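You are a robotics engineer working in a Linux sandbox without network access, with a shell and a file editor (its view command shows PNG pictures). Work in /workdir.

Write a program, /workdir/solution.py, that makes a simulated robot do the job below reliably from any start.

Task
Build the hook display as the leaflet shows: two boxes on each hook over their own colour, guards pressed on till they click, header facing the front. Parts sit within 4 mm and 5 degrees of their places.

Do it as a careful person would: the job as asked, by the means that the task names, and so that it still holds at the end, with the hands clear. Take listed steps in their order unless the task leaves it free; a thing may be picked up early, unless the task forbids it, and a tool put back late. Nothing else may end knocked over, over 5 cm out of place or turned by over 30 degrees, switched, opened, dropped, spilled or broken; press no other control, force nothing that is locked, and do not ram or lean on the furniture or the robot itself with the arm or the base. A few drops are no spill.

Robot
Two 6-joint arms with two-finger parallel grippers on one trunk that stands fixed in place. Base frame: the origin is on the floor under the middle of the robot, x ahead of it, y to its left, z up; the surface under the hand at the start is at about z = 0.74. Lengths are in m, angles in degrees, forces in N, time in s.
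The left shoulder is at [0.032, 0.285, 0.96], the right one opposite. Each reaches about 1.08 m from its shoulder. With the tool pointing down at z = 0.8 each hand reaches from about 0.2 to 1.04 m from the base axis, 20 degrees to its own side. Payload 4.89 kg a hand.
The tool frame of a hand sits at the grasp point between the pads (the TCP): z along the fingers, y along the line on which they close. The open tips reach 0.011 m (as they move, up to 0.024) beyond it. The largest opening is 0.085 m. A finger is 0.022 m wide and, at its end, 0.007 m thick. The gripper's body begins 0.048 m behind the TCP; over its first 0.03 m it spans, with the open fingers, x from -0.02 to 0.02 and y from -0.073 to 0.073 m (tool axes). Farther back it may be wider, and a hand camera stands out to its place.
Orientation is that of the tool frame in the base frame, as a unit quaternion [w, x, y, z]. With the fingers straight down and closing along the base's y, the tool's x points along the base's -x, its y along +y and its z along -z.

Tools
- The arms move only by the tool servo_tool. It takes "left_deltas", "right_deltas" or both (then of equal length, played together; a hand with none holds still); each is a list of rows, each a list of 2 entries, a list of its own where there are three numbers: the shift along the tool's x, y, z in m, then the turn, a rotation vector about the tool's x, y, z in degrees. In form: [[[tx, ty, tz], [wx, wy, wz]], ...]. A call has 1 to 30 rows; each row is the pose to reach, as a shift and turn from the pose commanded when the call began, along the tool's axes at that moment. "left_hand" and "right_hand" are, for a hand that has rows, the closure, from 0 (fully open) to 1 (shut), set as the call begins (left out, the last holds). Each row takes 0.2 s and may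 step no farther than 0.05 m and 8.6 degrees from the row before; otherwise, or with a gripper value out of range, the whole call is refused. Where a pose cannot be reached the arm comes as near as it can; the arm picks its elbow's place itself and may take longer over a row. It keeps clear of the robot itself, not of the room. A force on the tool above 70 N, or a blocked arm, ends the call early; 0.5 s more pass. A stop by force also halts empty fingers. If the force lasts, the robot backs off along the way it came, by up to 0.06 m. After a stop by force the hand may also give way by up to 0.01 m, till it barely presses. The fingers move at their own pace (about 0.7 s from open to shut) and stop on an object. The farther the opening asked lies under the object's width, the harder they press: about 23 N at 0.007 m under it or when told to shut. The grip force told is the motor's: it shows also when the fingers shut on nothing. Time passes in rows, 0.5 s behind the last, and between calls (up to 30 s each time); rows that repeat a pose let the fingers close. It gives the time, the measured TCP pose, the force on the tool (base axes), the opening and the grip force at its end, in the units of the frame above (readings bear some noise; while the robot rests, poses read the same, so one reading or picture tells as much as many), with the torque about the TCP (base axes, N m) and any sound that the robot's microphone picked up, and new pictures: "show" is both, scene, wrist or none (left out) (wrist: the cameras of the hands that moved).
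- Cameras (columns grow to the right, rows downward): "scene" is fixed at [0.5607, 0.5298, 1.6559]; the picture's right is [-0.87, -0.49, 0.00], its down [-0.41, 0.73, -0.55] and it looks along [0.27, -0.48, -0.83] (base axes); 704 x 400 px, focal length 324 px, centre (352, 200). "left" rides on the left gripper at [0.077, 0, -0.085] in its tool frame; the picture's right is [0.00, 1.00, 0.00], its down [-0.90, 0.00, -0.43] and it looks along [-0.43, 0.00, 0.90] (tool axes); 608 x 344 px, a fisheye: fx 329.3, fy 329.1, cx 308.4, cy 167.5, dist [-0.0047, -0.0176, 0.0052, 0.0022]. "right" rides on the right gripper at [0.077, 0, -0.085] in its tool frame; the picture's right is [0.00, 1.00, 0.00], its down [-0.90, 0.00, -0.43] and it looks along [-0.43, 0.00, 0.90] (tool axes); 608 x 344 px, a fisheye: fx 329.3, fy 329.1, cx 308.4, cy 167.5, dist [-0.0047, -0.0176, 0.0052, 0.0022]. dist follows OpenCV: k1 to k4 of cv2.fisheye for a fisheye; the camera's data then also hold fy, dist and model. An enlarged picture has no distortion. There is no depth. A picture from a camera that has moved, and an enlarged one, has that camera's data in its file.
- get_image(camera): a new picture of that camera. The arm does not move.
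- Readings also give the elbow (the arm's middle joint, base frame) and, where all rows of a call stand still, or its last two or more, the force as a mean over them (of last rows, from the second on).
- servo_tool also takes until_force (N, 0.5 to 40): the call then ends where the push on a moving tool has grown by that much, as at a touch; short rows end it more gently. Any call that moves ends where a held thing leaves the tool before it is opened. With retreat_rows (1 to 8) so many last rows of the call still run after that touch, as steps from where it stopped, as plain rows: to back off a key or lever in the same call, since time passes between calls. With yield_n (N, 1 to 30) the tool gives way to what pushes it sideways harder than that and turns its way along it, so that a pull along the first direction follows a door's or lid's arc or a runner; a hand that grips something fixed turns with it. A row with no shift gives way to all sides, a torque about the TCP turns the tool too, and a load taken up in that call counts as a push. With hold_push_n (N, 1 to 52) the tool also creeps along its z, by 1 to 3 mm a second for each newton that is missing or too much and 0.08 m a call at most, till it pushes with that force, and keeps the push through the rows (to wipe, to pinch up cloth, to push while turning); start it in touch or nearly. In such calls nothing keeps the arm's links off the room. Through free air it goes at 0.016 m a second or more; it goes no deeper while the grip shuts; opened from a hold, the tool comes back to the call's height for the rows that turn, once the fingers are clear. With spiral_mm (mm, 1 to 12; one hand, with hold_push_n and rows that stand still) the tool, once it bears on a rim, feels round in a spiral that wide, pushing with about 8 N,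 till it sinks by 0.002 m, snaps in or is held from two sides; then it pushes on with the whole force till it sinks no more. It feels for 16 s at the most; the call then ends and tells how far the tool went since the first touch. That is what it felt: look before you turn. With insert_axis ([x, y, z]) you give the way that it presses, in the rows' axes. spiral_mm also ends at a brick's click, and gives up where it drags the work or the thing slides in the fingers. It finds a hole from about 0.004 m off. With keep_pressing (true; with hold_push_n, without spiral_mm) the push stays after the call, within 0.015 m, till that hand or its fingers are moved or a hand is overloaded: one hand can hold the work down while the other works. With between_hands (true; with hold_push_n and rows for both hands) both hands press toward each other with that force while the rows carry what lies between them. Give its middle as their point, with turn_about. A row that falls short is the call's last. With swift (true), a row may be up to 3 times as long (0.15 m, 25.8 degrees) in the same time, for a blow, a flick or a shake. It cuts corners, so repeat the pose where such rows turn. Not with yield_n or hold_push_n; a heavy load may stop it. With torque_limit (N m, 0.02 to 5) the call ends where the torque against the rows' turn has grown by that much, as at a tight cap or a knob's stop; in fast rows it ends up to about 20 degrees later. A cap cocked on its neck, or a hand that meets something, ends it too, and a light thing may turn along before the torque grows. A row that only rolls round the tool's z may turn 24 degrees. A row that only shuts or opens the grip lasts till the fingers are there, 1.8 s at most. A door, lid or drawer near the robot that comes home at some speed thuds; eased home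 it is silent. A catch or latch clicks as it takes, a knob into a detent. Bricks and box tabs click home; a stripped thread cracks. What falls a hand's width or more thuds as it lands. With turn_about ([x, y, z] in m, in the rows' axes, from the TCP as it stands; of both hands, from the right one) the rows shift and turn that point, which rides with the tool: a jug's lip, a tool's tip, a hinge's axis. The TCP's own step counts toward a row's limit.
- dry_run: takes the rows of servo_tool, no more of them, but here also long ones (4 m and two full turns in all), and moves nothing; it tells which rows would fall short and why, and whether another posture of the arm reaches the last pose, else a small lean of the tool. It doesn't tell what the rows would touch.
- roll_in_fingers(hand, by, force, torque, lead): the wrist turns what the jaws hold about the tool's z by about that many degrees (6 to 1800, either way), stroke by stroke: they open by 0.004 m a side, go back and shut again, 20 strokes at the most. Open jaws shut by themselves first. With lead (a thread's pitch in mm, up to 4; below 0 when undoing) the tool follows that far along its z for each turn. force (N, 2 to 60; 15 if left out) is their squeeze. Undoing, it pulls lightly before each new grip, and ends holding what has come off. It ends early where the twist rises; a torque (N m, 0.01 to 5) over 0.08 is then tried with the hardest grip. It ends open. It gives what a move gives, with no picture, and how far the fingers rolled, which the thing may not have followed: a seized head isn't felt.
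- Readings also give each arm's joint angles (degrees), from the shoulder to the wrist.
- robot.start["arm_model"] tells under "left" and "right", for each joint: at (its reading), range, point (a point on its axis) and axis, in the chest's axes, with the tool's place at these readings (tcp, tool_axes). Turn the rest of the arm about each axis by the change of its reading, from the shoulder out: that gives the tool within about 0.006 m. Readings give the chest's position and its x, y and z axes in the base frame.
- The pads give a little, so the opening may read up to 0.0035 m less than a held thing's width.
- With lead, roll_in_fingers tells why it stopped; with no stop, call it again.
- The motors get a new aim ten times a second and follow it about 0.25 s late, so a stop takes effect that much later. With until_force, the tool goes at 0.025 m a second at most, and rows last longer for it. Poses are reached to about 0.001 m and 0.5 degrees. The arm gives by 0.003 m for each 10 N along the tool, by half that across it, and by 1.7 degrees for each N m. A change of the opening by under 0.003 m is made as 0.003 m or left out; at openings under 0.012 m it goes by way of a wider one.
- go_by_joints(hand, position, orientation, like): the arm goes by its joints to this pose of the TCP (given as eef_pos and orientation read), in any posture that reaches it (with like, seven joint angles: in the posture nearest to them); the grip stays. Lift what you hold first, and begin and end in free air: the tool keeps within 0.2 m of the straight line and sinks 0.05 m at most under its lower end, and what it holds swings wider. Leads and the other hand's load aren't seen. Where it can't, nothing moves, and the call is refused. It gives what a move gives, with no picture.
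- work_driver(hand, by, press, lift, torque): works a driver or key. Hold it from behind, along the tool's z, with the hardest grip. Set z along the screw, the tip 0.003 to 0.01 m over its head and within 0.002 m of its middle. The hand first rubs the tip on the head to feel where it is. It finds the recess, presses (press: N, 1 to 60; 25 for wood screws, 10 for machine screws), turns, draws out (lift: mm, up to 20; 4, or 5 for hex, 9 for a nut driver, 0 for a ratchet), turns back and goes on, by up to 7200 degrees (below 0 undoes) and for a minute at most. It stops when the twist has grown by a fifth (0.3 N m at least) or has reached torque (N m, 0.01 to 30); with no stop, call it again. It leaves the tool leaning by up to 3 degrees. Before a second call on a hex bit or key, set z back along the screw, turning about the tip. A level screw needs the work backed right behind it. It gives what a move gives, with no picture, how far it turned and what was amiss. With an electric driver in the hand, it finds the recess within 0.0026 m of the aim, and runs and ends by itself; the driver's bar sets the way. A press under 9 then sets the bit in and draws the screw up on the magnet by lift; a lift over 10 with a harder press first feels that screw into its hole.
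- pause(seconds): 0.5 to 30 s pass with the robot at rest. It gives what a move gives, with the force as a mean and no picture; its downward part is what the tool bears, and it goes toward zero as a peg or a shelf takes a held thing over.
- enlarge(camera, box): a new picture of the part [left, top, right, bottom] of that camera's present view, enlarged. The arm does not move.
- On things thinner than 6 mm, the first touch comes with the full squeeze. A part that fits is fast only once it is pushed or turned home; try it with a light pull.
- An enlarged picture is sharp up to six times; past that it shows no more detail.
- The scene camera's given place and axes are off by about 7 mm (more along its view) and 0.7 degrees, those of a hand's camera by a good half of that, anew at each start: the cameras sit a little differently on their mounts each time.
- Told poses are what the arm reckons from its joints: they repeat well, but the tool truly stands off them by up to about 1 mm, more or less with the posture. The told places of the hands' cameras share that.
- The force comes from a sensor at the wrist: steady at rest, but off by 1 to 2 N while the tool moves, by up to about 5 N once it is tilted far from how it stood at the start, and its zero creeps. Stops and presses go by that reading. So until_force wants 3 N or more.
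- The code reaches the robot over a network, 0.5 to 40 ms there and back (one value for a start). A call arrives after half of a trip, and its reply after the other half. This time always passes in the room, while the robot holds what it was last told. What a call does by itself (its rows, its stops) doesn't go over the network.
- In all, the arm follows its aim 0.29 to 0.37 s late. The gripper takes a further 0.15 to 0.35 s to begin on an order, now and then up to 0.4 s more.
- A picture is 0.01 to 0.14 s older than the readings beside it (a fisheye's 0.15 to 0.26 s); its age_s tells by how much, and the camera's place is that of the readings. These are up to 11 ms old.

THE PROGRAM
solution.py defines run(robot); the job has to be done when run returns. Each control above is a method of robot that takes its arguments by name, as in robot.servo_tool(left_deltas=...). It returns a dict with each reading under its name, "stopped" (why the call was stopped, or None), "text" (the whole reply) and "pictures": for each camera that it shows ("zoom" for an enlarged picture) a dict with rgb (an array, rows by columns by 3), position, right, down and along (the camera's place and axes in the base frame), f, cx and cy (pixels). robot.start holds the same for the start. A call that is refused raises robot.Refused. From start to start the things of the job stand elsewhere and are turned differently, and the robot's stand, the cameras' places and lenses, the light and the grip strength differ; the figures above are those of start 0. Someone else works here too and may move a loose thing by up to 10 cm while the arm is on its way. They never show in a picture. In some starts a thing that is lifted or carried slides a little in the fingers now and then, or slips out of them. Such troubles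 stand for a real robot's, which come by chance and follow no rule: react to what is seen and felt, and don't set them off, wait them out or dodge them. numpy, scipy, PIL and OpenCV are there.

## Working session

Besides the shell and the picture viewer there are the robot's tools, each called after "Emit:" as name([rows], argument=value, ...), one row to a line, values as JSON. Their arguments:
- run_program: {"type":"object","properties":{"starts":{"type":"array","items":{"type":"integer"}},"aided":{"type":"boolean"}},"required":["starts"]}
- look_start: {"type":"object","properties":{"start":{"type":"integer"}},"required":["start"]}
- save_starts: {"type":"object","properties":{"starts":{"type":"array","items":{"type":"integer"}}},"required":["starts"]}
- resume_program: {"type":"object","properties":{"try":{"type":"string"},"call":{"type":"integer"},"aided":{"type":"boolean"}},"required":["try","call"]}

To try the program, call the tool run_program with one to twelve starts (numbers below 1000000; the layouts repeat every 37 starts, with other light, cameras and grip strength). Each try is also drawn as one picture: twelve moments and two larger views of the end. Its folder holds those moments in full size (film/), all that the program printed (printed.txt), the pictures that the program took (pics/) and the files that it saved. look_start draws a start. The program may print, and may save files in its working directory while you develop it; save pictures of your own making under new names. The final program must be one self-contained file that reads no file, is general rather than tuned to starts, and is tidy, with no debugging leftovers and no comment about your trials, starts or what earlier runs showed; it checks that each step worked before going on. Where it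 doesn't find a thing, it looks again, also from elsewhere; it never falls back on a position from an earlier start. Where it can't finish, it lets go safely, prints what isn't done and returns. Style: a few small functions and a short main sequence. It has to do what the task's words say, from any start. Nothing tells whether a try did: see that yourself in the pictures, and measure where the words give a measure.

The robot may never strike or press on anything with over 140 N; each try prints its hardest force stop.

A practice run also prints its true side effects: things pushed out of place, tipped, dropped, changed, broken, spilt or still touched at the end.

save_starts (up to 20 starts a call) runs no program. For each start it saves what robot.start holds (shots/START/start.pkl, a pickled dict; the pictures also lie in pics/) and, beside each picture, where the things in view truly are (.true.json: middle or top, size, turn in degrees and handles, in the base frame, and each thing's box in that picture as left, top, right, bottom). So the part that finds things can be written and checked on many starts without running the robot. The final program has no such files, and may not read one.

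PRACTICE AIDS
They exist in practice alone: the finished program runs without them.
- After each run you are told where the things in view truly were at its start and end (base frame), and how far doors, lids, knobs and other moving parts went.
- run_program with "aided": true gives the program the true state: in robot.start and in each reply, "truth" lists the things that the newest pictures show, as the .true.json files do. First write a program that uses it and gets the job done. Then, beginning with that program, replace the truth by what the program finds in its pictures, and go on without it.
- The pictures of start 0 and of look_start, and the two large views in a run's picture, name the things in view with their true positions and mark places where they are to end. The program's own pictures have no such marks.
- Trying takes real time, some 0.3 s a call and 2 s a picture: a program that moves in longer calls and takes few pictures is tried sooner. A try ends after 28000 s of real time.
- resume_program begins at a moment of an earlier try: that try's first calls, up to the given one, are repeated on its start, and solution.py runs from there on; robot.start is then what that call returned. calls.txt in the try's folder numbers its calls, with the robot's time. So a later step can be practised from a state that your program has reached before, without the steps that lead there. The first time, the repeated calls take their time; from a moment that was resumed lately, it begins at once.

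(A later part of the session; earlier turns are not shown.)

```bash
cd /workdir; cat src/c_parts.py src/d_vision.py
```

```text
# ---------------------------------------------------------------- the parts

def slab(*limits, bevel=0):
    """The corners of a cuboid given in millimetres, with its edges bevelled if asked."""
    insets = bevel * np.kron(1 - np.eye(3), [1, -1]) if bevel else np.zeros((1, 6))
    return corners([block(*(limits + inset)) for inset in insets])


def lathe(*rings):
    """A round solid about z from (height, radius) rings in millimetres."""
    angles = np.radians(np.arange(10, 360, 20))
    return np.array([(r * np.cos(a), r * np.sin(a), z) for z, r in rings for a in angles]) * MM


def rectangle(width, height):
    return np.array([(-width, -height, 0), (width, -height, 0), (width, height, 0), (-width, height, 0)]) * MM / 2


class Kind:
    """The shape of a part: convex solids for collisions, and points along its edges for finding it in pictures.

    marks are printed or cut outlines, each a pose whose z is the face's normal and a polygon in that pose.
    downs are the directions that can point down when it lies on the table; twins is its symmetry about z.
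    least is the share of its edges that pictures must show for it to count as seen.
    """

    def __init__(self, name, colour, solids, marks=(), spacing=6, downs=(-Z,), twins=1, least=0.45):
        self.name, self.colour, self.spacing, self.least = name, colour, spacing * MM, least
        self.twins = turn(Z, np.arange(twins) * 360 / twins)
        self.cuboids = np.array([block(*np.stack([s.min(0), s.max(0)], 1).ravel() / MM) for s in solids])
        self.hull = ConvexHull(np.concatenate(solids))
        self.centre = (self.hull.min_bound + self.hull.max_bound) / 2
        self.postures = [self.standing(down) for down in downs]
        edges = [edge + (part,) for part, solid in enumerate(solids) for edge in self.edges_of(solid)]
        for T, polygon in marks:
            outline = apply(T, polygon)
            edges += [(a, b, T[:3, 2], T[:3, 2], True, -1) for a, b in zip(outline, np.roll(outline, 1, 0))]
        samples = [(a + (b - a) * (k + 0.5) / count, unit(b - a), (m, n), sharp, part) for a, b, m, n, sharp, part in edges
                   for count in [max(1, int(norm(b - a) / self.spacing))] for k in range(count)]
        samples = [s for s in samples if not self.covered(s[0], s[2], s[4])]
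        order = np.random.default_rng(0).permutation(len(samples))
        self.points, self.tangents, self.normals, self.sharp, self.part = (np.array(c)[order] for c in zip(*samples))

    @staticmethod
    def edges_of(solid):
        hull = ConvexHull(solid)
        for i, (face, neighbours) in enumerate(zip(hull.simplices, hull.neighbors)):
            for k, j in enumerate(neighbours):
                m, n = hull.equations[[i, j], :3]
                if i < j and m @ n < 0.999:
                    yield (*solid[np.delete(face, k)], m, n, m @ n < 0.6)

    def covered(self, point, normals, part):
        """Whether another solid of this part joins on at an edge point."""
        probes = point + 0.3 * MM * np.array([normals[0] - normals[1] / 2, normals[1] - normals[0] / 2])
        inside = np.abs(apply(inv(self.cuboids), probes)).max(-1).min(-1) < 1
        return part >= 0 and np.delete(inside, part).any()

    def showing(self, eye, samples):
        """Which edge samples are outlines or creases for an eye, or a stack of eyes, in the part's frame."""
        normals = self.normals[samples]
        first, second = (eye @ n.T > (n * self.points[samples]).sum(-1) for n in (normals[:, 0], normals[:, 1]))
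        return (first != second) | (first & second & self.sharp[samples])

    def standing(self, down):
        """The pose in which the part lies on the plane z = 0 with about this direction pointing down."""
        face = self.hull.equations[np.argmax(self.hull.equations[:, :3] @ down)]
        axis = np.cross(face[:3], -Z)
        T = pose(rotvec=unit(axis if norm(axis) > 1e-6 else Y) * np.arccos(np.clip(-face[2], -1, 1)))
        T[:3, 3] = -apply(T, self.centre) * [1, 1, 0] - face[3] * Z
        return T


def on_faces(half_thickness, y, z):
    """Poses for marks on a part's front and back face; their x is the part's y or -y, their y is up."""
    return [turn(Z, a) @ shift(half_thickness, y, z) @ turn(Z, 90) @ turn(X, 90) for a in (0, 180)]


def box_kind(colour):
    hole = np.array([(-7, 0, 0), (7, 0, 0), (7, 7, 0), (0, 13.5, 0), (-7, 7, 0)]) * MM
    tab = np.concatenate([slab(-1.25, 1.25, -22, 22, 70, 90), slab(-1.25, 1.25, -18, 18, 70, 94)])
    return Kind(colour + ' box', colour, [slab(-11, 11, -25, 25, 0, 70), tab],
                [(T, rectangle(42.5, 25.5)) for T in on_faces(11, 0, 51.2)] + [(T, hole) for T in on_faces(1.25, 0, 75)],
                downs=(-Z, X, Y), twins=2)


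HOOK_PLACES = (76, 0, -76)
LABELS = [shift(-58.2, y, 16.7) for y in HOOK_PLACES]
ROD_TIP = np.array([-84.5, 0, -31]) * MM
BOXES = {colour: box_kind(colour) for colour in ('teal', 'yellow', 'red')}
FOOT = Kind('foot', 'dark', [slab(-78, 78, -128, 128, 0, 16, bevel=1.6), slab(29, 51, -122, 122, 16, 46)],
            [(T, rectangle(28.4, 62.5)) for T in LABELS], spacing=8)
PANEL = Kind('panel', 'any', [slab(-3, 3, -114, 114, 0, 157)]
             + [slab(-3, 3, s * a, s * b, 157, 165) for s in (1, -1) for a, b in ((10.7, 65.3), (86.7, 114))]
             + [slab(-3, 3, s * 25, s * 51, 165, 179) for s in (1, -1)],
             [(T, rectangle(3.6, 3.6)) for column in range(12) for row in range(7)
              for T in on_faces(3, 18.43 * (column - 5.5), 145.4 - 18 * row)], downs=(X,), twins=2)
HOOK = Kind('hook', 'any', [slab(-6.5, -3.5, -10, 10, -39, -3), slab(-6.5, 6.5, -10, 10, -3, 0), slab(3.5, 6.5, -10, 10, -22, -3),
                            apply(shift(z=-31) @ turn(Y, -90), lathe((6.5, 2.5), (82, 2.5), (84.5, 1)))],
            spacing=4, downs=(-Z, Y, -Y, X - 0.6 * Z, X, Z - 0.3 * X), least=0.55)
GUARD = Kind('guard', 'orange', [lathe((0, 9), (17.5, 9), (20, 7))],
             [(turn(X, 180), lathe((0, 4.2))[::2])], spacing=4, downs=(-Z, X, Z), twins=24)
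HEADER = Kind('header', 'blue', [slab(-9, 9, -110, 110, 0, 18),
                                 np.concatenate([slab(-2, 2, -110, 110, 18, 50), slab(-2, 2, -104, 104, 18, 56)])],
              spacing=8, downs=(-Z, X + 0.2 * Z), twins=2)
HOLDER = Kind('panel holder', 'wood', [slab(-30, 30, -125, 125, 0, 26)], spacing=8, twins=2, least=0.5)
REST = Kind('hook rest', 'wood', [slab(-29, 29, -75, 75, 0, 8), slab(8, 14, -75, 75, 8, 56)])
LEAFLET = Kind('leaflet', 'any', [slab(0, 3, -210, 210, 0, 297)], spacing=12)


class Thing:
    """A part and where it is believed to be."""

    def __init__(self, kind, place):
        self.kind, self.pose = kind, place
        self.on_display = self.dropped = False

    def cuboids(self):
        return self.pose @ self.kind.cuboids

    def centre(self):
        return apply(self.pose, self.kind.centre)

    def centred(self):
        """The part's own axes at its centre."""
        return self.pose @ pose(self.kind.centre)

    def outline(self):
        """A few points spread over the part's edges."""
        return apply(self.pose, self.kind.points[self.kind.part >= 0][:40])


# ---------------------------------------------------------------- seeing

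#            hue (degrees), saturation, brightness
COLOURS = {'red': ((-18, 11), (0.38, 1), (0.1, 1)), 'orange': ((15, 30), (0.58, 1), (0.2, 1)),
           'wood': ((26, 40), (0.3, 0.62), (0.15, 1)), 'yellow': ((38, 56), (0.5, 1), (0.15, 1)),
           'teal': ((170, 199), (0.33, 1), (0.1, 1)), 'blue': ((208, 228), (0.46, 1), (0.08, 1)),
           'dark': ((-30, 330), (0, 0.5), (0, 0.48)), 'any': ((-30, 330), (0, 1), (0, 1))}
DIRECTIONS = 12


def sample(image, pixels):
    """Interpolated values of an image at an (n, m, 2) array of pixel positions."""
    return cv2.remap(image, pixels.astype(np.float32), None, cv2.INTER_LINEAR)


def white_balance(rgb):
    """Gains that take out a camera's colour cast, from a picture that shows mostly the pale table."""
    pale = (rgb[..., 1] > np.median(rgb[..., 1])) & (rgb.min(2) > 0.7 * rgb.max(2))
    table = np.median(rgb[pale], axis=0)
    return (np.array([1, 1, 0.925]) * table[1] / table).astype(np.float32)


class View:
    """A picture from a hand's camera, with its edges and colours."""

    def __init__(self, picture, arm, robot_body):
        self.arm = arm
        self.robot_body = robot_body[norm(robot_body[:, :3, 3] - picture['position'], axis=1) > 0.045]
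        self.f, self.middle = picture['f'], np.array([picture['cx'], picture['cy']]) - 0.5
        self.told = camera_pose(picture)
        rgb = cv2.GaussianBlur(np.asarray(picture['rgb'], np.float32) / 255, (0, 0), 0.9)
        if arm.white_balance is None:
            arm.white_balance = white_balance(rgb)
        rgb = np.minimum(rgb * arm.white_balance, 1)
        self.size = np.array(rgb.shape[1::-1])
        self.hsv = cv2.cvtColor(rgb, cv2.COLOR_RGB2HSV)
        self.hsv[..., 0] = (self.hsv[..., 0] + 30) % 360 - 30
        self.lab = cv2.cvtColor(rgb, cv2.COLOR_RGB2LAB)
        dx, dy = (cv2.Sobel(self.lab, cv2.CV_32F, *order, scale=1 / 8) for order in ((1, 0), (0, 1)))
        xx, xy, yy = (dx * dx).sum(2), (dx * dy).sum(2), (dy * dy).sum(2)
        angle = np.arctan2(2 * xy, xx - yy) / 2
        strength = np.sqrt((xx + yy + np.hypot(xx - yy, 2 * xy)) / 2)
        self.noise = max(0.2, float(np.percentile(strength, 40)))
        slopes = [(100 * strength * f(angle)).astype(np.int16) for f in (np.cos, np.sin)]
        self.edges = cv2.Canny(*slopes, 250 * self.noise, 450 * self.noise, L2gradient=True) > 0
        self.edge_direction = (angle / np.pi + 0.5) * DIRECTIONS
        self.distances = {}

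    def camera(self, mount_error=None):
        error = self.arm.mount_error if mount_error is None else mount_error
        return self.told @ pose(error[:3], error[3:])

    def project(self, points, mount_error=None):
        """Pixel positions of points, and the size of a pixel at each of them."""
        local = apply(inv(self.camera(mount_error)), points)
        scale = np.maximum(local[..., 2], 0.01) / self.f
        return local[..., :2] / scale[..., None] + self.middle, scale

    def sees(self, points, cuboids):
        """Which points are in the picture and hidden neither by the robot nor by the cuboids."""
        pixels, _ = self.project(points)
        seen = np.all((pixels > 3) & (pixels < self.size - 4), axis=1)
        seen[seen] = ~behind(self.camera()[:3, 3], points[seen], np.concatenate([self.robot_body, cuboids])).any(0)
        return seen

    def mask(self, colour):
        return cv2.inRange(self.hsv, *np.array(COLOURS[colour], float).T).astype(np.float32) / 255

    def edge_distances(self, colour):
        """For each direction, every pixel's distance to the nearest such edge beside that colour."""
        if colour not in self.distances:
            near = cv2.dilate(cv2.medianBlur(self.mask(colour), 3), np.ones((5, 5))) > 0
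            maps = []
            for k in range(DIRECTIONS):
                aligned = np.abs((self.edge_direction - k + DIRECTIONS / 2) % DIRECTIONS - DIRECTIONS / 2) < 1.2
                maps.append(cv2.distanceTransform((~(self.edges & near & aligned)).astype(np.uint8), cv2.DIST_L2, 3))
            self.distances[colour] = np.minimum(maps, 255).astype(np.uint8)
        return self.distances[colour]


def visible_samples(kind, place, view, others):
    """The edge samples of a part that this view shows."""
    eye = apply(inv(place), view.camera()[:3, 3])
    samples = np.flatnonzero(kind.showing(eye, slice(None)))
    own = behind(eye, kind.points[samples], kind.cuboids) & (np.arange(len(kind.cuboids))[:, None] != kind.part[samples])
    samples = samples[~own.any(0)]
    return samples[view.sees(apply(place, kind.points[samples]), others)]


def likeness(kind, places, sights, width):
    """For each candidate pose, the share of the part's edges that the pictures show, to within width."""
    hits, total = np.zeros(len(places)), np.zeros(len(places))
    for view, samples in sights:
        local = (inv(view.camera()) @ places).astype(np.float32)
        points = apply(local, kind.points[samples].astype(np.float32))
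        tangents = kind.tangents[samples].astype(np.float32) @ local[:, :3, :3].swapaxes(1, 2)
        depth = np.maximum(points[..., 2], 0.01)
        x, y = points[..., 0] / depth, points[..., 1] / depth
        angle = np.arctan2(tangents[..., 1] - y * tangents[..., 2], tangents[..., 0] - x * tangents[..., 2])
        u, v = (np.rint(c * view.f + m).astype(int) for c, m in zip((x, y), view.middle))
        shown = kind.showing(inv(local)[:, :3, 3], samples) & (u >= 0) & (u < view.size[0]) & (v >= 0) & (v < view.size[1])
        direction = np.rint(angle * (DIRECTIONS / np.pi)).astype(int) % DIRECTIONS
        distance = view.edge_distances(kind.colour)[direction, v * shown, u * shown]
        hits += (shown * np.maximum(0, 1 - (distance / (width * view.f / depth + 1.5)) ** 2)).sum(1)
        total += shown.sum(1)
    return hits / (total + 3)


def nudged(place, steps, frame):
    """The pose after small shifts along the axes of a frame and turns about them."""
    return frame @ pose(steps[..., :3], steps[..., 3:]) @ inv(frame) @ place


def freedom(x=0.0, y=0.0, z=0.0, about_x=0.0, about_y=0.0, about_z=0.0):
    """How far a pose may be off, in millimetres and degrees."""
    return np.concatenate([np.array([x, y, z]) * MM, np.radians([about_x, about_y, about_z])]) + 1e-6


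def search(kind, place, views, others, spread, frame, tries=300):
    """The step from this pose that fits the pictures best, by a shrinking random search."""
    rng = np.random.default_rng(1)
    mean, covariance = np.zeros(6), np.diag(spread ** 2)
    for width in np.geomspace(max(1.5 * MM, 0.7 * spread[:3].max()), 0.8 * MM, 4):
        now = nudged(place, mean, frame)
        sights = [(view, visible_samples(kind, now, view, others)[:110]) for view in views]
        for _ in range(2):
            steps = np.vstack([mean, rng.multivariate_normal(mean, covariance, tries)])
            scores = likeness(kind, nudged(place, steps, frame), sights, width) - 0.004 * ((steps / spread) ** 2).sum(1)
            best = steps[np.argsort(-scores)[:tries // 15]]
            mean, covariance = best[:3].mean(0), 0.25 * covariance + 0.9 * np.cov(best.T)
    return mean


def matches(kind, place, view, others, reach):
    """Pairs the part's visible edge samples with the nearest strong edges across them in the picture."""
    samples = visible_samples(kind, place, view, others)
    if len(samples) < 3:
        return None
    points = kind.points[samples]
    pixels, scale = view.project(apply(place, points))
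    along = unit(view.project(apply(place, points + MM * kind.tangents[samples]))[0] - pixels)
    across = along[:, ::-1] * [1, -1]
    offsets = np.linspace(-1, 1, 25) * (reach / scale[:, None] + 2)
    line = pixels[:, None] + offsets[..., None] * across[:, None]
    slope = norm(sum(sample(view.lab, line + (0.7 * across + t * along)[:, None])
                     - sample(view.lab, line - (0.7 * across - t * along)[:, None]) for t in (-1, 0, 1)), axis=-1) / 4.2
    peaks = (slope[:, 1:-1] > slope[:, :-2]) & (slope[:, 1:-1] >= slope[:, 2:]) & (slope[:, 1:-1] > 2.5 * view.noise)
    rank = peaks * np.sqrt(slope[:, 1:-1]) * np.exp(-1.2 * np.linspace(-1, 1, 25)[1:-1] ** 2)
    rows = np.flatnonzero(peaks.any(1))
    best = rank[rows].argmax(1) + 1
    left, top, right = (slope[rows, best + k] for k in (-1, 0, 1))
    offset = offsets[rows, best] + (offsets[rows, 1] - offsets[rows, 0]) * (right - left) / (2 * (2 * top - left - right))
    weight = across[rows] / np.hypot(0.6, 0.25 * MM / scale[rows, None])
    return view, points[rows], pixels[rows] + offset[:, None] * across[rows], weight


def misfit(pairs, place, mount_error=None):
    """Robust residuals of matched edge samples."""
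    view, points, pixels, weight = pairs
    error = ((view.project(apply(place, points), mount_error)[0] - pixels) * weight).sum(1)
    return 0.5 * np.sign(error) * np.sqrt(np.log1p(error ** 2))


def refine(kind, place, views, others, spread, frame, step=0.0):
    """Fits a pose to the edges with sub-pixel precision, starting with a step that makes it nearly right."""
    step = step / spread
    for reach in (1.6 * MM, 0.9 * MM):
        now = nudged(place, step * spread, frame)
        found = [pairs for view in views if (pairs := matches(kind, now, view, others, reach))]
        step = least_squares(lambda s: np.concatenate(
            [s] + [misfit(pairs, nudged(place, s * spread, frame)) for pairs in found]), step, max_nfev=12).x
    return nudged(place, step * spread, frame)


def quality(kind, place, views, others):
    """The share of the part's visible edges that are found just where they should be."""
    sights = [(view, visible_samples(kind, place, view, others)) for view in views]
    return likeness(kind, place[None], sights, 0.8 * MM)[0]


def fit(kind, place, views, others, spread, frame=None):
    """The best pose near this one and its quality. The spread is about the part's centre, or in the given frame."""
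    frame = pose(apply(place, kind.centre)) if frame is None else frame
    place = refine(kind, place, views, others, spread, frame, search(kind, place, views, others, spread, frame))
    return place, quality(kind, place, views, others)


def calibrate(arms, foot, views, others):
    """Fits the foot's pose and how each hand's camera sits on its mount to pictures of the foot."""
    spread = np.concatenate([freedom(30, 30, about_z=10)] + [freedom(4, 4, 6, 0.4, 0.4, 0.4)] * len(arms))
    start, found = foot.pose, []

    def unpack(values):
        steps = (values * spread).reshape(-1, 6)
        return nudged(start, steps[0], start), dict(zip(arms, steps[1:]))

    def residuals(values):
        place, errors = unpack(values)
        return np.concatenate([values] + [misfit(pairs, place, errors[pairs[0].arm]) for pairs in found])

    for view in views:
        seen, score = fit(FOOT, start, [view], others, freedom(7, 7, 6, 0.5, 0.5, 1))
        if score > 0.4:
            found.append(matches(FOOT, seen, view, others, MM))
    values = least_squares(residuals, np.concatenate([np.zeros(6)] + [arm.mount_error for arm in arms]) / spread).x
    foot.pose, errors = unpack(values)
    for arm in arms:
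        arm.mount_error = errors[arm]
    return len(found)


ON_TABLE = freedom(5, 5, about_z=7)
ASKEW = freedom(5, 5, 5, 9, 9, 9)


def promising(kind, spots, views, others):
    """The spots that show the part's colour, or edges if it has none, in most of the views that see them."""
    def signs(view):
        if kind.colour == 'any':
            return cv2.dilate(view.edges.astype(np.float32), np.ones((29, 29)))
        return cv2.dilate(cv2.medianBlur(view.mask(kind.colour), 3), np.ones((9, 9)))

    hits = np.array([sample(signs(view), view.project(spots)[0][None])[0] > 0.5 for view in views])
    chosen = np.flatnonzero(hits.any(0))
    seen = np.array([view.sees(spots[chosen], others) for view in views])
    return chosen[(hits[:, chosen] & seen).sum(0) > 0.6 * seen.sum(0) + 0.3]


def guesses(kind, spots, views, others, postures, yaws):
    """Poses on the spots that roughly fit the pictures, the best first and no two alike."""
    found = []
    for posture in postures:
        chosen = spots[promising(kind, spots + apply(posture, kind.centre), views, others)]
        upright = abs(posture[2, 2]) > 0.99
        turns = turn(Z, [yaw for yaw in yaws if not upright or yaw < 360 / len(kind.twins)]) @ posture
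        for cell in np.unique(chosen[:, :2] // 0.08, axis=0):
            near = chosen[np.all(chosen[:, :2] // 0.08 == cell, axis=1)]
            centres = near + apply(posture, kind.centre)
            sights = [(view, np.arange(min(150, len(kind.points)))) for view in views
                      if view.sees(centres, others).mean() > 0.4]
            places = (pose(near)[:, None] @ turns).reshape(-1, 4, 4)
            scores = likeness(kind, places, sights, 5 * MM) * len(sights) / (len(sights) + 0.2)
            found += [(scores[i], places[i]) for i in np.argsort(-scores)[:40]]
    best = []
    for score, place in sorted(found, key=lambda item: -item[0]):
        if len(best) < 12 and not any(alike(kind, place, other, 0.02, 25) for other in best):
            best.append(place)
    return best


def alike(kind, A, B, distance, angle):
    """Whether two poses of a part are within a distance and an angle of each other, allowing for its symmetry."""
    if norm(apply(A, kind.centre) - apply(B, kind.centre)) > distance:
        return False
    return np.degrees(norm(rotvec_of(inv(A) @ B @ kind.twins), axis=1).min()) < angle + 180 / 24 * (len(kind.twins) > 2)


def find(kind, spots, views, others, count=1, postures=None, yaws=range(0, 360, 12), spreads=(ON_TABLE,)):
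    """Up to count things of a kind that lie on the spots, the surest first. Each further spread has to fit better."""
    rough = guesses(kind, spots, views, others, postures or kind.postures, yaws)
    fitted = [(place, score - 0.1 * rank) for rank, spread in enumerate(spreads) for guess in rough[:3 + 3 * count]
              for place, score in [fit(kind, guess, views, others, spread)]]
    found = []
    for place, score in sorted(fitted, key=lambda item: -item[1]):
        if len(found) < count and score > kind.least and clearance(place @ kind.cuboids, others) > -5 * MM:
            found.append(Thing(kind, place))
            others = np.concatenate([others, place @ kind.cuboids])
    return found


def spots_in(frame, x0, x1, y0, y1, step=6):
    """A grid of points on the table, with limits in millimetres from a frame."""
    x, y = np.meshgrid(np.arange(x0, x1, step), np.arange(y0, y1, step))
    return apply(frame, np.stack([x.ravel(), y.ravel(), np.zeros(x.size)], 1) * MM)
```

```bash
cd /workdir; cat src/e_world.py
```

```text
# ---------------------------------------------------------------- the workplace

NOTHING = np.zeros((0, 4, 4))
ARM_MARGIN = 0.012
UNSEEN = np.array([block(500, 1500, -1500, 1500, 600, 945), block(1050, 1500, -400, 600, 600, 1060)])
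TABLE_AND_WALL = [block(-200, 500, -600, 600, -60, -8), block(500, 700, -1400, 1200, -60, 900)]
SIDE_BENCH_AND_SHELVES = [block(-1200, 500, -1400, -590, -700, 15), block(-1200, 0, -1400, -760, 0, 330),
                          block(-900, 500, 850, 1200, -700, 900)]
ROOM = np.array(TABLE_AND_WALL + SIDE_BENCH_AND_SHELVES)
LEAFLET_STAND = block(-8, 25, -230, 230, -10, 320)
VIEWPOINTS = np.array(list(itertools.product(range(-180, 180, 15), (10, 22, 34, 46, 58, 70), (0, 180))))


def viewpoint(distance, azimuth, tilt, roll):
    """The pose of a camera that looks down at the origin, tilted toward an azimuth, past the tips of its fingers."""
    sight = turn(Z, azimuth) @ turn(Y, -tilt) @ POINT_DOWN @ turn(Z, roll)
    return sight @ pose(-distance * Z) @ turn(Y, -10) @ turn(Z, 90)


class World:
    """The two arms, and the things on the table as far as they are known."""

    def __init__(self, robot):
        self.robot = robot
        self.arms = [Arm(robot, name) for name in ('left', 'right')]
        self.arms[0].other, self.arms[1].other = self.arms[::-1]
        self.things, self.lost = [], []
        self.failures, self.dice = collections.Counter(), np.random.default_rng(0)
        self.far_directions = itertools.cycle([((10, 22), (58, 31), (-25, 35)), ((-60, 30), (100, 30), (25, 46))])
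        self.close_directions = itertools.cycle([((10, 22), (70, 46)), ((-40, 34), (110, 34)), ((30, 58), (160, 22))])
        self.furniture = UNSEEN
        self.table = pose([0.85, -0.1, TABLE])

    def all(self, kind):
        return [thing for thing in self.things if thing.kind is kind]

    def solids(self, *left_out):
        return np.concatenate([NOTHING] + [thing.cuboids() for thing in self.things if thing not in left_out])

    def obstacles(self, *left_out):
        return np.concatenate([self.furniture, self.solids(*left_out)])

    def in_the_way(self, arm):
        """The other arm, with a margin round it."""
        return widened(arm.other.body(), ARM_MARGIN)

    def route(self, arm, goal):
        load = arm.grasp @ arm.held.kind.cuboids if arm.held else None
        obstacles = np.concatenate([self.obstacles(arm.held), self.in_the_way(arm)])
        return arm.route(arm.aim, goal, arm.gap, obstacles, load)

    def set_gap(self, arm, gap):
        """Opens or shuts empty fingers, provided that they have room for it where they are."""
        rooms = (arm.room(arm.aim, g, self.obstacles(), reserve=0) for g in np.linspace(gap, arm.gap, 3, endpoint=False))
        if abs(arm.gap - gap) > 2 * MM and min(rooms) > 4 * MM:
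            arm.set_gap(gap)

    def move(self, arm, goal, onward=()):
        """Takes an arm to a pose, after parking the other arm if that blocks the way there or onward."""
        clear = arm.room_along([goal, *onward], WIDEST, self.in_the_way(arm)) > -0.002
        way = clear and self.route(arm, goal)
        if not way and not arm.other.held:
            self.park(arm.other)
            way = self.route(arm, goal)
        if not way:
            raise Trouble(f'the {arm.name} arm has no free way')
        arm.go(way)

    def park(self, arm):
        """Takes an empty hand home. If it is hemmed in, it first feels its way back and up."""
        for _ in range(3):
            if way := self.route(arm, arm.home):
                return arm.go(way)
            arm.follow([shift(z=20) @ arm.aim @ shift(z=-25)], step=0.005, until_force=8)
        raise Trouble(f'the {arm.name} arm has no free way back')

    def picture(self, arm, points=None):
        """A picture from where the arm stands, enlarged to the points if there are any."""
        centre, half = np.array([304, 130]), 240
        if points is not None:
            local = apply(inv(arm.tool @ arm.mount), points)
            radius = norm(local[:, :2], axis=1, keepdims=True) + 1e-9
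            pixels = arm.lens['f'] * np.arctan2(radius, local[:, 2:]) * local[:, :2] / radius + [arm.lens['cx'], arm.lens['cy']]
            centre = np.clip((pixels.min(0) + pixels.max(0)) / 2, [150, 40], [458, 304])
            half = np.clip(np.abs(pixels - centre).max() + 20, 70, 240)
        box = np.clip([centre - [half, 40], centre + [half, 40]], 0, [608, 344]).astype(int)
        picture = self.robot.enlarge(camera=arm.name, box=box.ravel().tolist())['pictures']['zoom']
        return View(dict(picture, position=apply(arm.tool, CAMERA_PLACE)), arm, np.concatenate([a.body() for a in self.arms]))

    def aim_camera(self, arm, points, hiding, distance, inward, tilt, roll=0, keep_off=NOTHING):
        """Brings a camera to where it sees the points, as nearly as it can from the direction asked."""
        target = (points.min(0) + points.max(0)) / 2
        cameras = pose(target) @ viewpoint(distance, *VIEWPOINTS.T)
        tools = cameras @ inv(arm.mount)
        hiding = np.concatenate([hiding, arm.other.body()])
        hidden = np.repeat([behind(T[:3, 3], points, hiding).any(0).mean() for T in cameras[::2]], 2)
        off = norm(cameras[:, :3, 3] - target - viewpoint(distance, -arm.side * inward, tilt, roll)[:3, 3], axis=1) / distance
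        costs = off + 2 * hidden + 0.5 * (VIEWPOINTS[:, 2] != roll)
        obstacles = np.concatenate([self.obstacles(), self.in_the_way(arm), keep_off])
        self.set_gap(arm, 0)
        free = (T for T in tools[np.argsort(costs)] if arm.room(T, arm.gap, obstacles) > 0.018)
        for T in itertools.islice(free, 6):
            if way := self.route(arm, T):
                arm.go(way)
                return self.set_gap(arm, 0)
        raise Trouble(f'the {arm.name} camera cannot get to a place to look from')

    def look_round(self, points, distance, directions):
        """Pictures of the points from each hand in turn."""
        views = []
        for arm in self.arms[::-1]:
            self.park(arm.other)
            for direction in directions:
                self.aim_camera(arm, points, self.solids(), distance, *direction)
                views.append(self.picture(arm, points))
        return views

    def relocate(self, thing, place):
        """Notes a thing's new pose. What is built on the foot or the panel moves with it."""
        if thing.on_display and thing.kind in (FOOT, PANEL):
            for rider in self.things:
                if rider.on_display and rider is not thing and rider.kind is not FOOT:
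                    rider.pose = place @ inv(thing.pose) @ rider.pose
        thing.pose = place

    def refit(self, thing, views, spread, frame=None, least=None):
        """Fits a thing to the pictures, and tells whether it is there."""
        place, score = fit(thing.kind, thing.pose, views, self.solids(thing), spread, frame)
        there = score > (least or thing.kind.least)
        if there:
            self.relocate(thing, place)
        return there

    def forget(self, thing):
        self.things.remove(thing)
        self.lost.append(thing)

    def lacks(self, kind):
        """How many parts of a kind are not accounted for."""
        return STOCK[kind] - len(self.all(kind))

    def missing(self, view, *left_out):
        """The things on the table that should show plainly in a picture and do not."""
        gone = []
        for thing in self.things:
            if thing not in left_out and thing.kind.colour != 'any' and (thing.kind is FOOT or not thing.on_display):
                samples = visible_samples(thing.kind, thing.pose, view, self.solids(thing))
                plain = len(samples) > 0.25 * len(thing.kind.points)
                if plain and likeness(thing.kind, thing.pose[None], [(view, samples)], 2.5 * MM)[0] < 0.3:
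                    gone.append(thing)
        return gone


# ---------------------------------------------------------------- taking stock

STOCK = {HOLDER: 1, REST: 1, PANEL: 1, HEADER: 1, **{kind: 2 for kind in BOXES.values()}, GUARD: 3, HOOK: 3}
SEATS = {PANEL: (HOLDER, [shift(z=6)]), HOOK: (REST, [shift(11, y, 59) for y in (-50, 0, 50)])}
IN_A_SEAT = freedom(2, 3, 1, 1, 2, 2)


def overviews(world):
    """Pictures of each half of the table, from well above anything that may stand on it."""
    views, directions = [], next(world.far_directions)
    for arm in world.arms:
        world.park(arm.other)
        half = apply(world.table, np.array([[0.03, 0.21 * arm.side, 0]]))
        for inward, tilt in directions:
            world.aim_camera(arm, half, NOTHING, 0.45, inward, tilt, keep_off=UNSEEN[:1])
            views.append(world.picture(arm))
    return views


def find_foot(world):
    """Looks for the foot, which gives the table's frame."""
    left, right = world.arms
    for arm, inward, tilt in ((right, 10, 25), (left, 25, 25), (right, 50, 35), (left, 60, 35)):
        world.park(arm.other)
        world.aim_camera(arm, world.table[None, :3, 3], NOTHING, 0.45, inward, tilt)
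        spots = spots_in(world.table, -170, 170, -250, 250, 8)
        for foot in find(FOOT, spots, [world.picture(arm)], NOTHING, yaws=range(-10, 11, 5)):
            world.table = pose(foot.pose[:3, 3])
            foot.on_display = True
            world.things.append(foot)
            return foot
    raise Trouble('the foot is not to be seen')


def find_leaflet(world, views):
    spots = spots_in(world.table, 160, 400, -300, 400, 8)
    for leaflet in find(LEAFLET, spots, views, world.solids(), postures=[turn(Y, 30)], yaws=(-6, 0, 6)):
        world.furniture = np.concatenate([world.table @ ROOM, [leaflet.pose @ LEAFLET_STAND]])
        return
    world.furniture = np.concatenate([world.table @ ROOM, [world.table @ block(210, 500, -200, 450, 0, 290)]])


def find_in_seats(world, kind, views):
    """Looks for the panel in its holder, or for hooks on their rest."""
    stand, seats = SEATS[kind]
    for holder, seat in itertools.product(world.all(stand), seats):
        thing = Thing(kind, holder.pose @ seat)
        taken = any(alike(kind, thing.pose, other.pose, 0.02, 180) for other in world.all(kind))
        if not taken and world.lacks(kind) and world.refit(thing, views, IN_A_SEAT, thing.centred()):
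            world.things.append(thing)


def turn_print_forward(world, header, views):
    """Sets the header's frame so that its printed face is the front."""
    band = np.array([(0, y, z) for y in range(-95, 96, 3) for z in range(30, 49, 3)]) * MM
    evidence = 0.0
    for view in views:
        eye = apply(inv(header.pose), view.camera()[:3, 3])
        points = apply(header.pose, band + np.sign(eye[0]) * 2 * MM * X)
        points = points[view.sees(points, world.solids(header))]
        if len(points) > 0.3 * len(band) and abs(unit(eye)[0]) > 0.2:
            lightness = sample(view.lab, view.project(points)[0][None])[0, :, 0]
            pale = np.mean(lightness > np.percentile(lightness, 20) + 12)
            evidence -= eye[0] / norm(eye) * len(points) / len(band) * np.clip(pale - 0.1, -0.1, 0.1)
    if evidence < 0:
        header.pose = header.pose @ turn(Z, 180)
    return evidence


def find_parts(world, views, spots, spreads=(ON_TABLE,)):
    """Searches these spots of the table, and the foot's plate where it covers them, for whatever is lacking."""
    on_plate = np.abs(apply(inv(world.all(FOOT)[0].cuboids()[0]), spots)[:, :2]).max(1) < 1
    spots = spots + np.outer(on_plate, 16 * MM * Z)
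    for kind in STOCK:
        if kind in SEATS:
            find_in_seats(world, kind, views)
        if world.lacks(kind):
            found = find(kind, spots, views, world.solids(), world.lacks(kind), spreads=spreads)
            world.things += found
            if kind is HEADER and found:
                turn_print_forward(world, found[0], views)


def label_colours(foot, views):
    """The colour of the label under each hook."""
    frame = np.concatenate([rectangle(25.5, 59.5) * [1, share, 1] for share in np.linspace(0, 1, 8)])

    def shown(colour, label):
        return sum(sample(view.mask(colour), view.project(apply(foot.pose @ label, frame))[0][None]).sum() for view in views)

    table = {(colour, i): shown(colour, label) for colour in BOXES for i, label in enumerate(LABELS)}
    return max(itertools.permutations(BOXES), key=lambda order: sum(table[colour, i] for i, colour in enumerate(order)))


def whole_table(world):
    return spots_in(world.table, -200, 330, -560, 560)


def survey(world):
    """Finds everything, calibrates the hands' cameras on the foot and reads its labels."""
    foot = find_foot(world)
    views = overviews(world)
    calibrate(world.arms, foot, views, NOTHING)
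    find_leaflet(world, views)
    find_parts(world, views, whole_table(world))
    labels = apply(foot.pose, slab(-78, -20, -128, 128, 16, 17))
    close_ups = world.look_round(labels, 0.24, ((25, 35), (60, 35), (40, 15, 180)))
    calibrate(world.arms, foot, views + close_ups, world.solids(foot))
    for thing in world.things:
        if thing is not foot:
            world.refit(thing, views, freedom(2, 2, about_z=1.5))
    return foot, label_colours(foot, close_ups)


def check_things(world, views):
    """Follows the foot if it has moved, and forgets the loose things that are not where they were."""
    foot, display = world.all(FOOT)[0], [thing for thing in world.things if thing.on_display]
    if not world.refit(foot, views, ON_TABLE, least=0.7):
        spots = spots_in(foot.pose, -130, 130, -130, 130, 8)
        for found in find(FOOT, spots, views, world.solids(*display), yaws=range(-45, 46, 5)):
            world.relocate(foot, found.pose)
    for thing in [thing for thing in world.things if thing not in display]:
        if thing.dropped or not world.refit(thing, views, ON_TABLE):
            world.forget(thing)


def search_table(world, views):
    """Searches for whatever is lacking: all over the table, and from nearby where it was last known to be."""
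    find_parts(world, views, whole_table(world))
    for thing in world.lost[::-1]:
        if world.lacks(thing.kind):
            below = pose([*thing.centre()[:2], TABLE])
            area = spots_in(below, -130, 131, -130, 131, 52)
            nearby = world.look_round(area, 0.3, next(world.close_directions))
            find_parts(world, nearby, spots_in(below, -150, 150, -150, 150), (ON_TABLE, ASKEW))
    world.lost = [thing for thing in world.lost if world.lacks(thing.kind)]
```

```bash
cd /workdir; cat src/f_grips.py
```

```text
# ---------------------------------------------------------------- choosing grips

@dataclasses.dataclass(eq=False)
class Grip:
    """A way to hold a part: the tool's pose in the part's frame once it is held, and as it arrives to take it."""
    held: np.ndarray
    taken: np.ndarray
    width: float
    opening: float
    cover: float
    cost: float


Plan = collections.namedtuple('Plan', 'cost arm thing start grip take grasp twin')
HOVER, RETREAT = shift(z=-70), shift(z=-55)
SAFE = 0.7 * MM
EASY, AWKWARD = 4, 10
YAWS = (0, 180, 45, -45, 90, -90, 135, -135)


def grips(point, across, width, opening, depth, leans, aside=0, banks=(0,), skews=(0,), cost=0.0):
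    """Tool poses in a part's frame that close on a point (millimetres), with the fingers closing along across.

    The tool leans from straight above by each of the leans, the first being the best, and the point lies depth ahead
    of the TCP. A bank turns it round a rod. With a skew it arrives out of line, and the part tips into line as it closes.
    """
    found = []
    for (rank, lean), roll, bank, skew in itertools.product(enumerate(leans), (0, 180), banks, skews):
        frame = shift(*point) @ turn(Z, 90 * (across is X)) @ turn(X, bank)
        tool = turn(Y, -lean) @ POINT_DOWN @ shift(-aside, 0, -depth) @ turn(Z, roll)
        found.append(Grip(frame @ tool, frame @ turn(X, skew) @ tool, width * MM, (opening + abs(skew) // 2) * MM,
                          fingertip(width * MM) - depth * MM, cost + 0.15 * rank + abs(bank) / 40 + abs(skew) / 12 + 0.4 * (roll and across is Y)))
    return found


def box_grips():
    """By the sides, the faces or the tab; and spare ones for a box that lies among other things."""
    yield from grips((-3, 0, 54), Y, 50, 68, 12, (35, 45, 25, 55, 65))
    yield from grips((-3, 0, 54), Y, 50, 60, 12, (35, 45, 25), cost=1)
    yield from grips((0, 0, 56), X, 22, 40, 12, (0, 25, -25, 50, -50, 70, -70), cost=2)
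    yield from grips((0, 0, 83), Y, 44, 56, 16, (20, 30, 10, 40), cost=2.5)
    for z, side in itertools.product((54, 35, 16), (1, -1)):
        yield from grips((-3 * side, 0, z), Y, 50, 60, 14, side * np.array([90, 70, 110, 130]), cost=5)
        yield from grips((0, -14 * side, z), X, 22, 34, 14, side * np.array([90, 50, 70, 110, 130]), cost=5)


def hook_grips():
    """By the rod; and by the saddle or the rod's end for a hook that lies on the table."""
    yield from grips((-34, 0, -31), Y, 5, 22, 14, (25, 40, 10, 55, 75), banks=range(-160, 181, 20))
    for side in (1, -1):
        yield from grips((0, -4 * side, -6), X, 13, 28, 17, side * np.array([45, 30, 60, 10, 80]), cost=2)
        yield from grips((0, -4 * side, -15), X, 13, 24, 17, side * np.array([135, 120, 150, 100]), cost=3)
    yield from grips((-5, 0, -32), Y, 20, 32, 16, (135, 160, 180, -160, -135), cost=4)
    for x in (-34, -65):
        yield from grips((x, 0, -31), Y, 5, 16, 18, (0, 20, -20, 40), banks=(0, 90, -90, 75, -75, 105, -105, 180), cost=2)


def header_grips():
    """By the sign's faces; and by the rail for a header that lies flat."""
    for y in (0, 40, -40, 80, -80):
        yield from grips((0, y, 43), X, 4, 28, 12, (25, -25, 0, 45, -45, 62, -62), skews=(0, 14, -14, 26, -26, 38, -38), cost=abs(y) / 80)
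    for y, side in itertools.product((45, -45, 75, -75, 0), (1, -1)):
        for depth, leans, skews in ((18.3, (0,), (0, 12, -12)), (20.5, (20, -20), (0,)), (15.5, (0,), (26, -26))):
            yield from grips((9 * side, y, 9), X, 18, 32, depth, leans, banks=(90 * side,), skews=skews, cost=3)


GRIPS = {PANEL: [grip for y in (-38, 38) for grip in grips((3, y, 165), Y, 26, 44, 13.5, (45, 55, 35, 65, 75), aside=12.2)],
         GUARD: grips((0, 0, 12), Y, 18, 40, 19, (-30, -45, -20, -60, -75)) + grips((0, 0, 7), Y, 18, 34, 20, (-135, -150, -110), cost=2),
         HOOK: list(hook_grips()), HEADER: list(header_grips()), **dict.fromkeys(BOXES.values(), list(box_grips()))}
BACKSTOPS = {kind: [grip for point in points for grip in grips(point, Y, 0, 0, 11, (12, 20, 28, 36), 12.3, (0, 15, -15, 30, -30))]
             for kind, points in ((HOOK, [(6.5, 0, 0)]), (PANEL, [(3, 38, 179), (3, -38, 179)]))}


def tightness(room):
    return (4 * MM / room) ** 2


def alternatives(kind):
    """The turns after which a part is just as before. The header's two faces differ."""
    return kind.twins[:1] if kind is HEADER else kind.twins


def takes(arm, thing, grip, obstacles):
    """The ways in which an arm can come to hold a thing by a grip, as (cost, tool pose, the thing's pose in the tool)."""
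    floor = apply(thing.pose, thing.kind.hull.points)[:, 2].min() + 1.5 * MM
    found = []
    for twin in alternatives(thing.kind):
        T = thing.pose @ twin @ grip.taken
        if T[2, 2] > -0.2 or arm.joints(T) is None:
            continue
        lowest = min(corners(T @ hand_cuboids(gap)[:12])[:, 2].min() for gap in (grip.width, grip.opening))
        back = pose(min(0, (lowest - floor) / -T[2, 2]) * Z)
        if -back[2, 3] > max(0, grip.cover - 3 * MM):
            continue
        T = T @ back
        room = min(arm.room_along([T, T @ HOVER], grip.opening, obstacles), arm.room(T, grip.width, obstacles))
        if room > SAFE and clearance(T @ hand_cuboids(grip.opening), thing.cuboids()) > 0:
            found.append((tightness(room) - 100 * back[2, 3], T, inv(grip.held @ back)))
    return found


def deliveries(arm, kind, grip, way, obstacles):
    """The ways in which an arm can take a part along these poses and let go, as (cost, twin, last tool pose)."""
    found = []
    for twin in alternatives(kind):
        tools = [T @ twin @ grip.held for T in way[::-1]]
        if tools[0][2, 2] < 0.1 and (room := arm.room_along([tools[0], tools[0] @ RETREAT], letting_go(grip), obstacles)) > SAFE:
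            room = min(room, arm.room_along(tools, grip.width, obstacles))
            if room > SAFE:
                found.append((tightness(room), twin, tools[0]))
    return found


def letting_go(grip):
    return grip.width + 11 * MM


def choices(world, kind):
    """Every grip on a kind of part with either arm, the best first."""
    return list(itertools.product(sorted(GRIPS[kind], key=lambda grip: grip.cost), world.arms))


def best_plan(world, things, way, among=None, holder=NOTHING):
    """The best way to pick up one of the things and take it along these poses, or None.

    Things near the display go first, since it hems them in as it grows.
    """
    best, kind = None, things[0].kind
    round_the_place = world.obstacles(*things[:len(things) == 1])
    distances = [norm(thing.centre()[:2] - way[-1][:2, 3]) for thing in things]
    for grip, arm in choices(world, kind) if among is None else among:
        if best and best.cost < grip.cost + 0.8:
            break
        ends = deliveries(arm, kind, grip, way, round_the_place)
        for thing, distance in zip(things, distances) if ends else ():
            starts = takes(arm, thing, grip, np.concatenate([world.obstacles(thing), holder]))
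            for (cost, T, grasp), (more, twin, end) in itertools.product(starts, ends):
                turning, reaching_across = np.abs(arm.joints(T) - arm.joints(end)).sum(), abs(T[1, 3] - arm.base[1])
                total = grip.cost + cost + more + 0.3 * turning + 2 * reaching_across + 6 * (distance - min(distances))
                total += 2 * max(0, world.failures[arm, grip] - 1)
                if not best or total < best.cost:
                    best = Plan(total, arm, thing, thing.pose, grip, T, grasp, twin)
    return best


def free_spots(world, thing):
    """Places on the table with the most room for a thing and the hand, within easy reach and away from the edge."""
    spots = spots_in(world.table, -110, 130, -480, 420, 30)
    reach = norm(thing.kind.hull.max_bound - thing.kind.centre) + 0.06
    obstacles = world.solids(thing)
    room = np.array([clearance(pose(spot)[None] @ block(-1, 1, -1, 1, 0, 200), obstacles, reach) for spot in spots])
    costs = -20 * room + norm(spots - thing.centre(), axis=1) + 3 * np.maximum(0, spots[:, 0] - 0.82)
    chosen = []
    for spot in spots[np.argsort(costs)]:
        if len(chosen) < 4 and all(norm(spot - other) > 0.12 for other in chosen):
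            chosen.append(spot)
    return chosen


def lowering(place):
    return [shift(z=25) @ place, place]


def resting_places(world, thing):
    """Poses in which a thing could be set down on the table."""
    for spot, posture, yaw in itertools.product(free_spots(world, thing), thing.kind.postures, YAWS):
        place = pose(spot) @ turn(Z, yaw) @ posture
        if clearance(place @ thing.kind.cuboids, world.solids(thing)) > 0.012:
            yield place


def usable_choices(world, thing, way):
    """The grips and arms that can lift a thing as it lies, and those that can take it along these poses."""
    obstacles, every = world.obstacles(thing), choices(world, thing.kind)
    return ([(grip, arm) for grip, arm in every if takes(arm, thing, grip, obstacles)],
            [(grip, arm) for grip, arm in every if deliveries(arm, thing.kind, grip, way, obstacles)])


def plan_from(world, thing, place, *arguments):
    """The best plan for a thing if it stood at this pose."""
    now, thing.pose = thing.pose, place
    plan = best_plan(world, [thing], *arguments)
    thing.pose = now
    return plan


def staging(world, thing, way):
    """A plan to set a thing down so that it can be taken anew, and where. If no one move helps, any change is tried."""
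    lifting, delivering = usable_choices(world, thing, way)
    options = []
    for place in resting_places(world, thing):
        if plan := best_plan(world, [thing], lowering(place), lifting):
            onward = plan_from(world, thing, place, way, delivering)
            turned_over = norm(place[2, :3] - thing.pose[2, :3]) > 0.3
            options.append((onward.cost if onward else 100 + world.dice.random() - turned_over, plan, place))
            if options[-1][0] < AWKWARD:
                break
    if not options:
        raise Trouble(f'there is no grip on the {thing.kind.name}')
    return min(options, key=lambda option: option[0])[1:]


def handover(world, thing, way):
    """A plan to hold a thing up, where, and a plan for the other hand to take it from there along these poses; or None."""
    lifting, delivering = usable_choices(world, thing, way)
    spots = sorted(free_spots(world, thing) + [apply(world.table, np.array([0, y, 0.02])) for y in (0.26, -0.26)], key=lambda p: abs(p[1]))
    for height, spot, tilt, yaw in itertools.product((0.1, 0.2), spots, (45, -45, 20, -20), YAWS):
        place = pose(spot + height * Z) @ turn(Z, yaw) @ turn(Y, tilt)
        if clearance(place @ thing.kind.cuboids, world.obstacles(thing)) > 0.02 and (first := best_plan(world, [thing], [place], lifting)):
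            holder = widened(first.arm.shape(place @ inv(first.grasp), WIDEST), 2 * ARM_MARGIN)
            second = plan_from(world, thing, place, way, [choice for choice in delivering if choice[1] is not first.arm], holder)
            if second and second.cost < AWKWARD:
                return first, place, second
    return None
```

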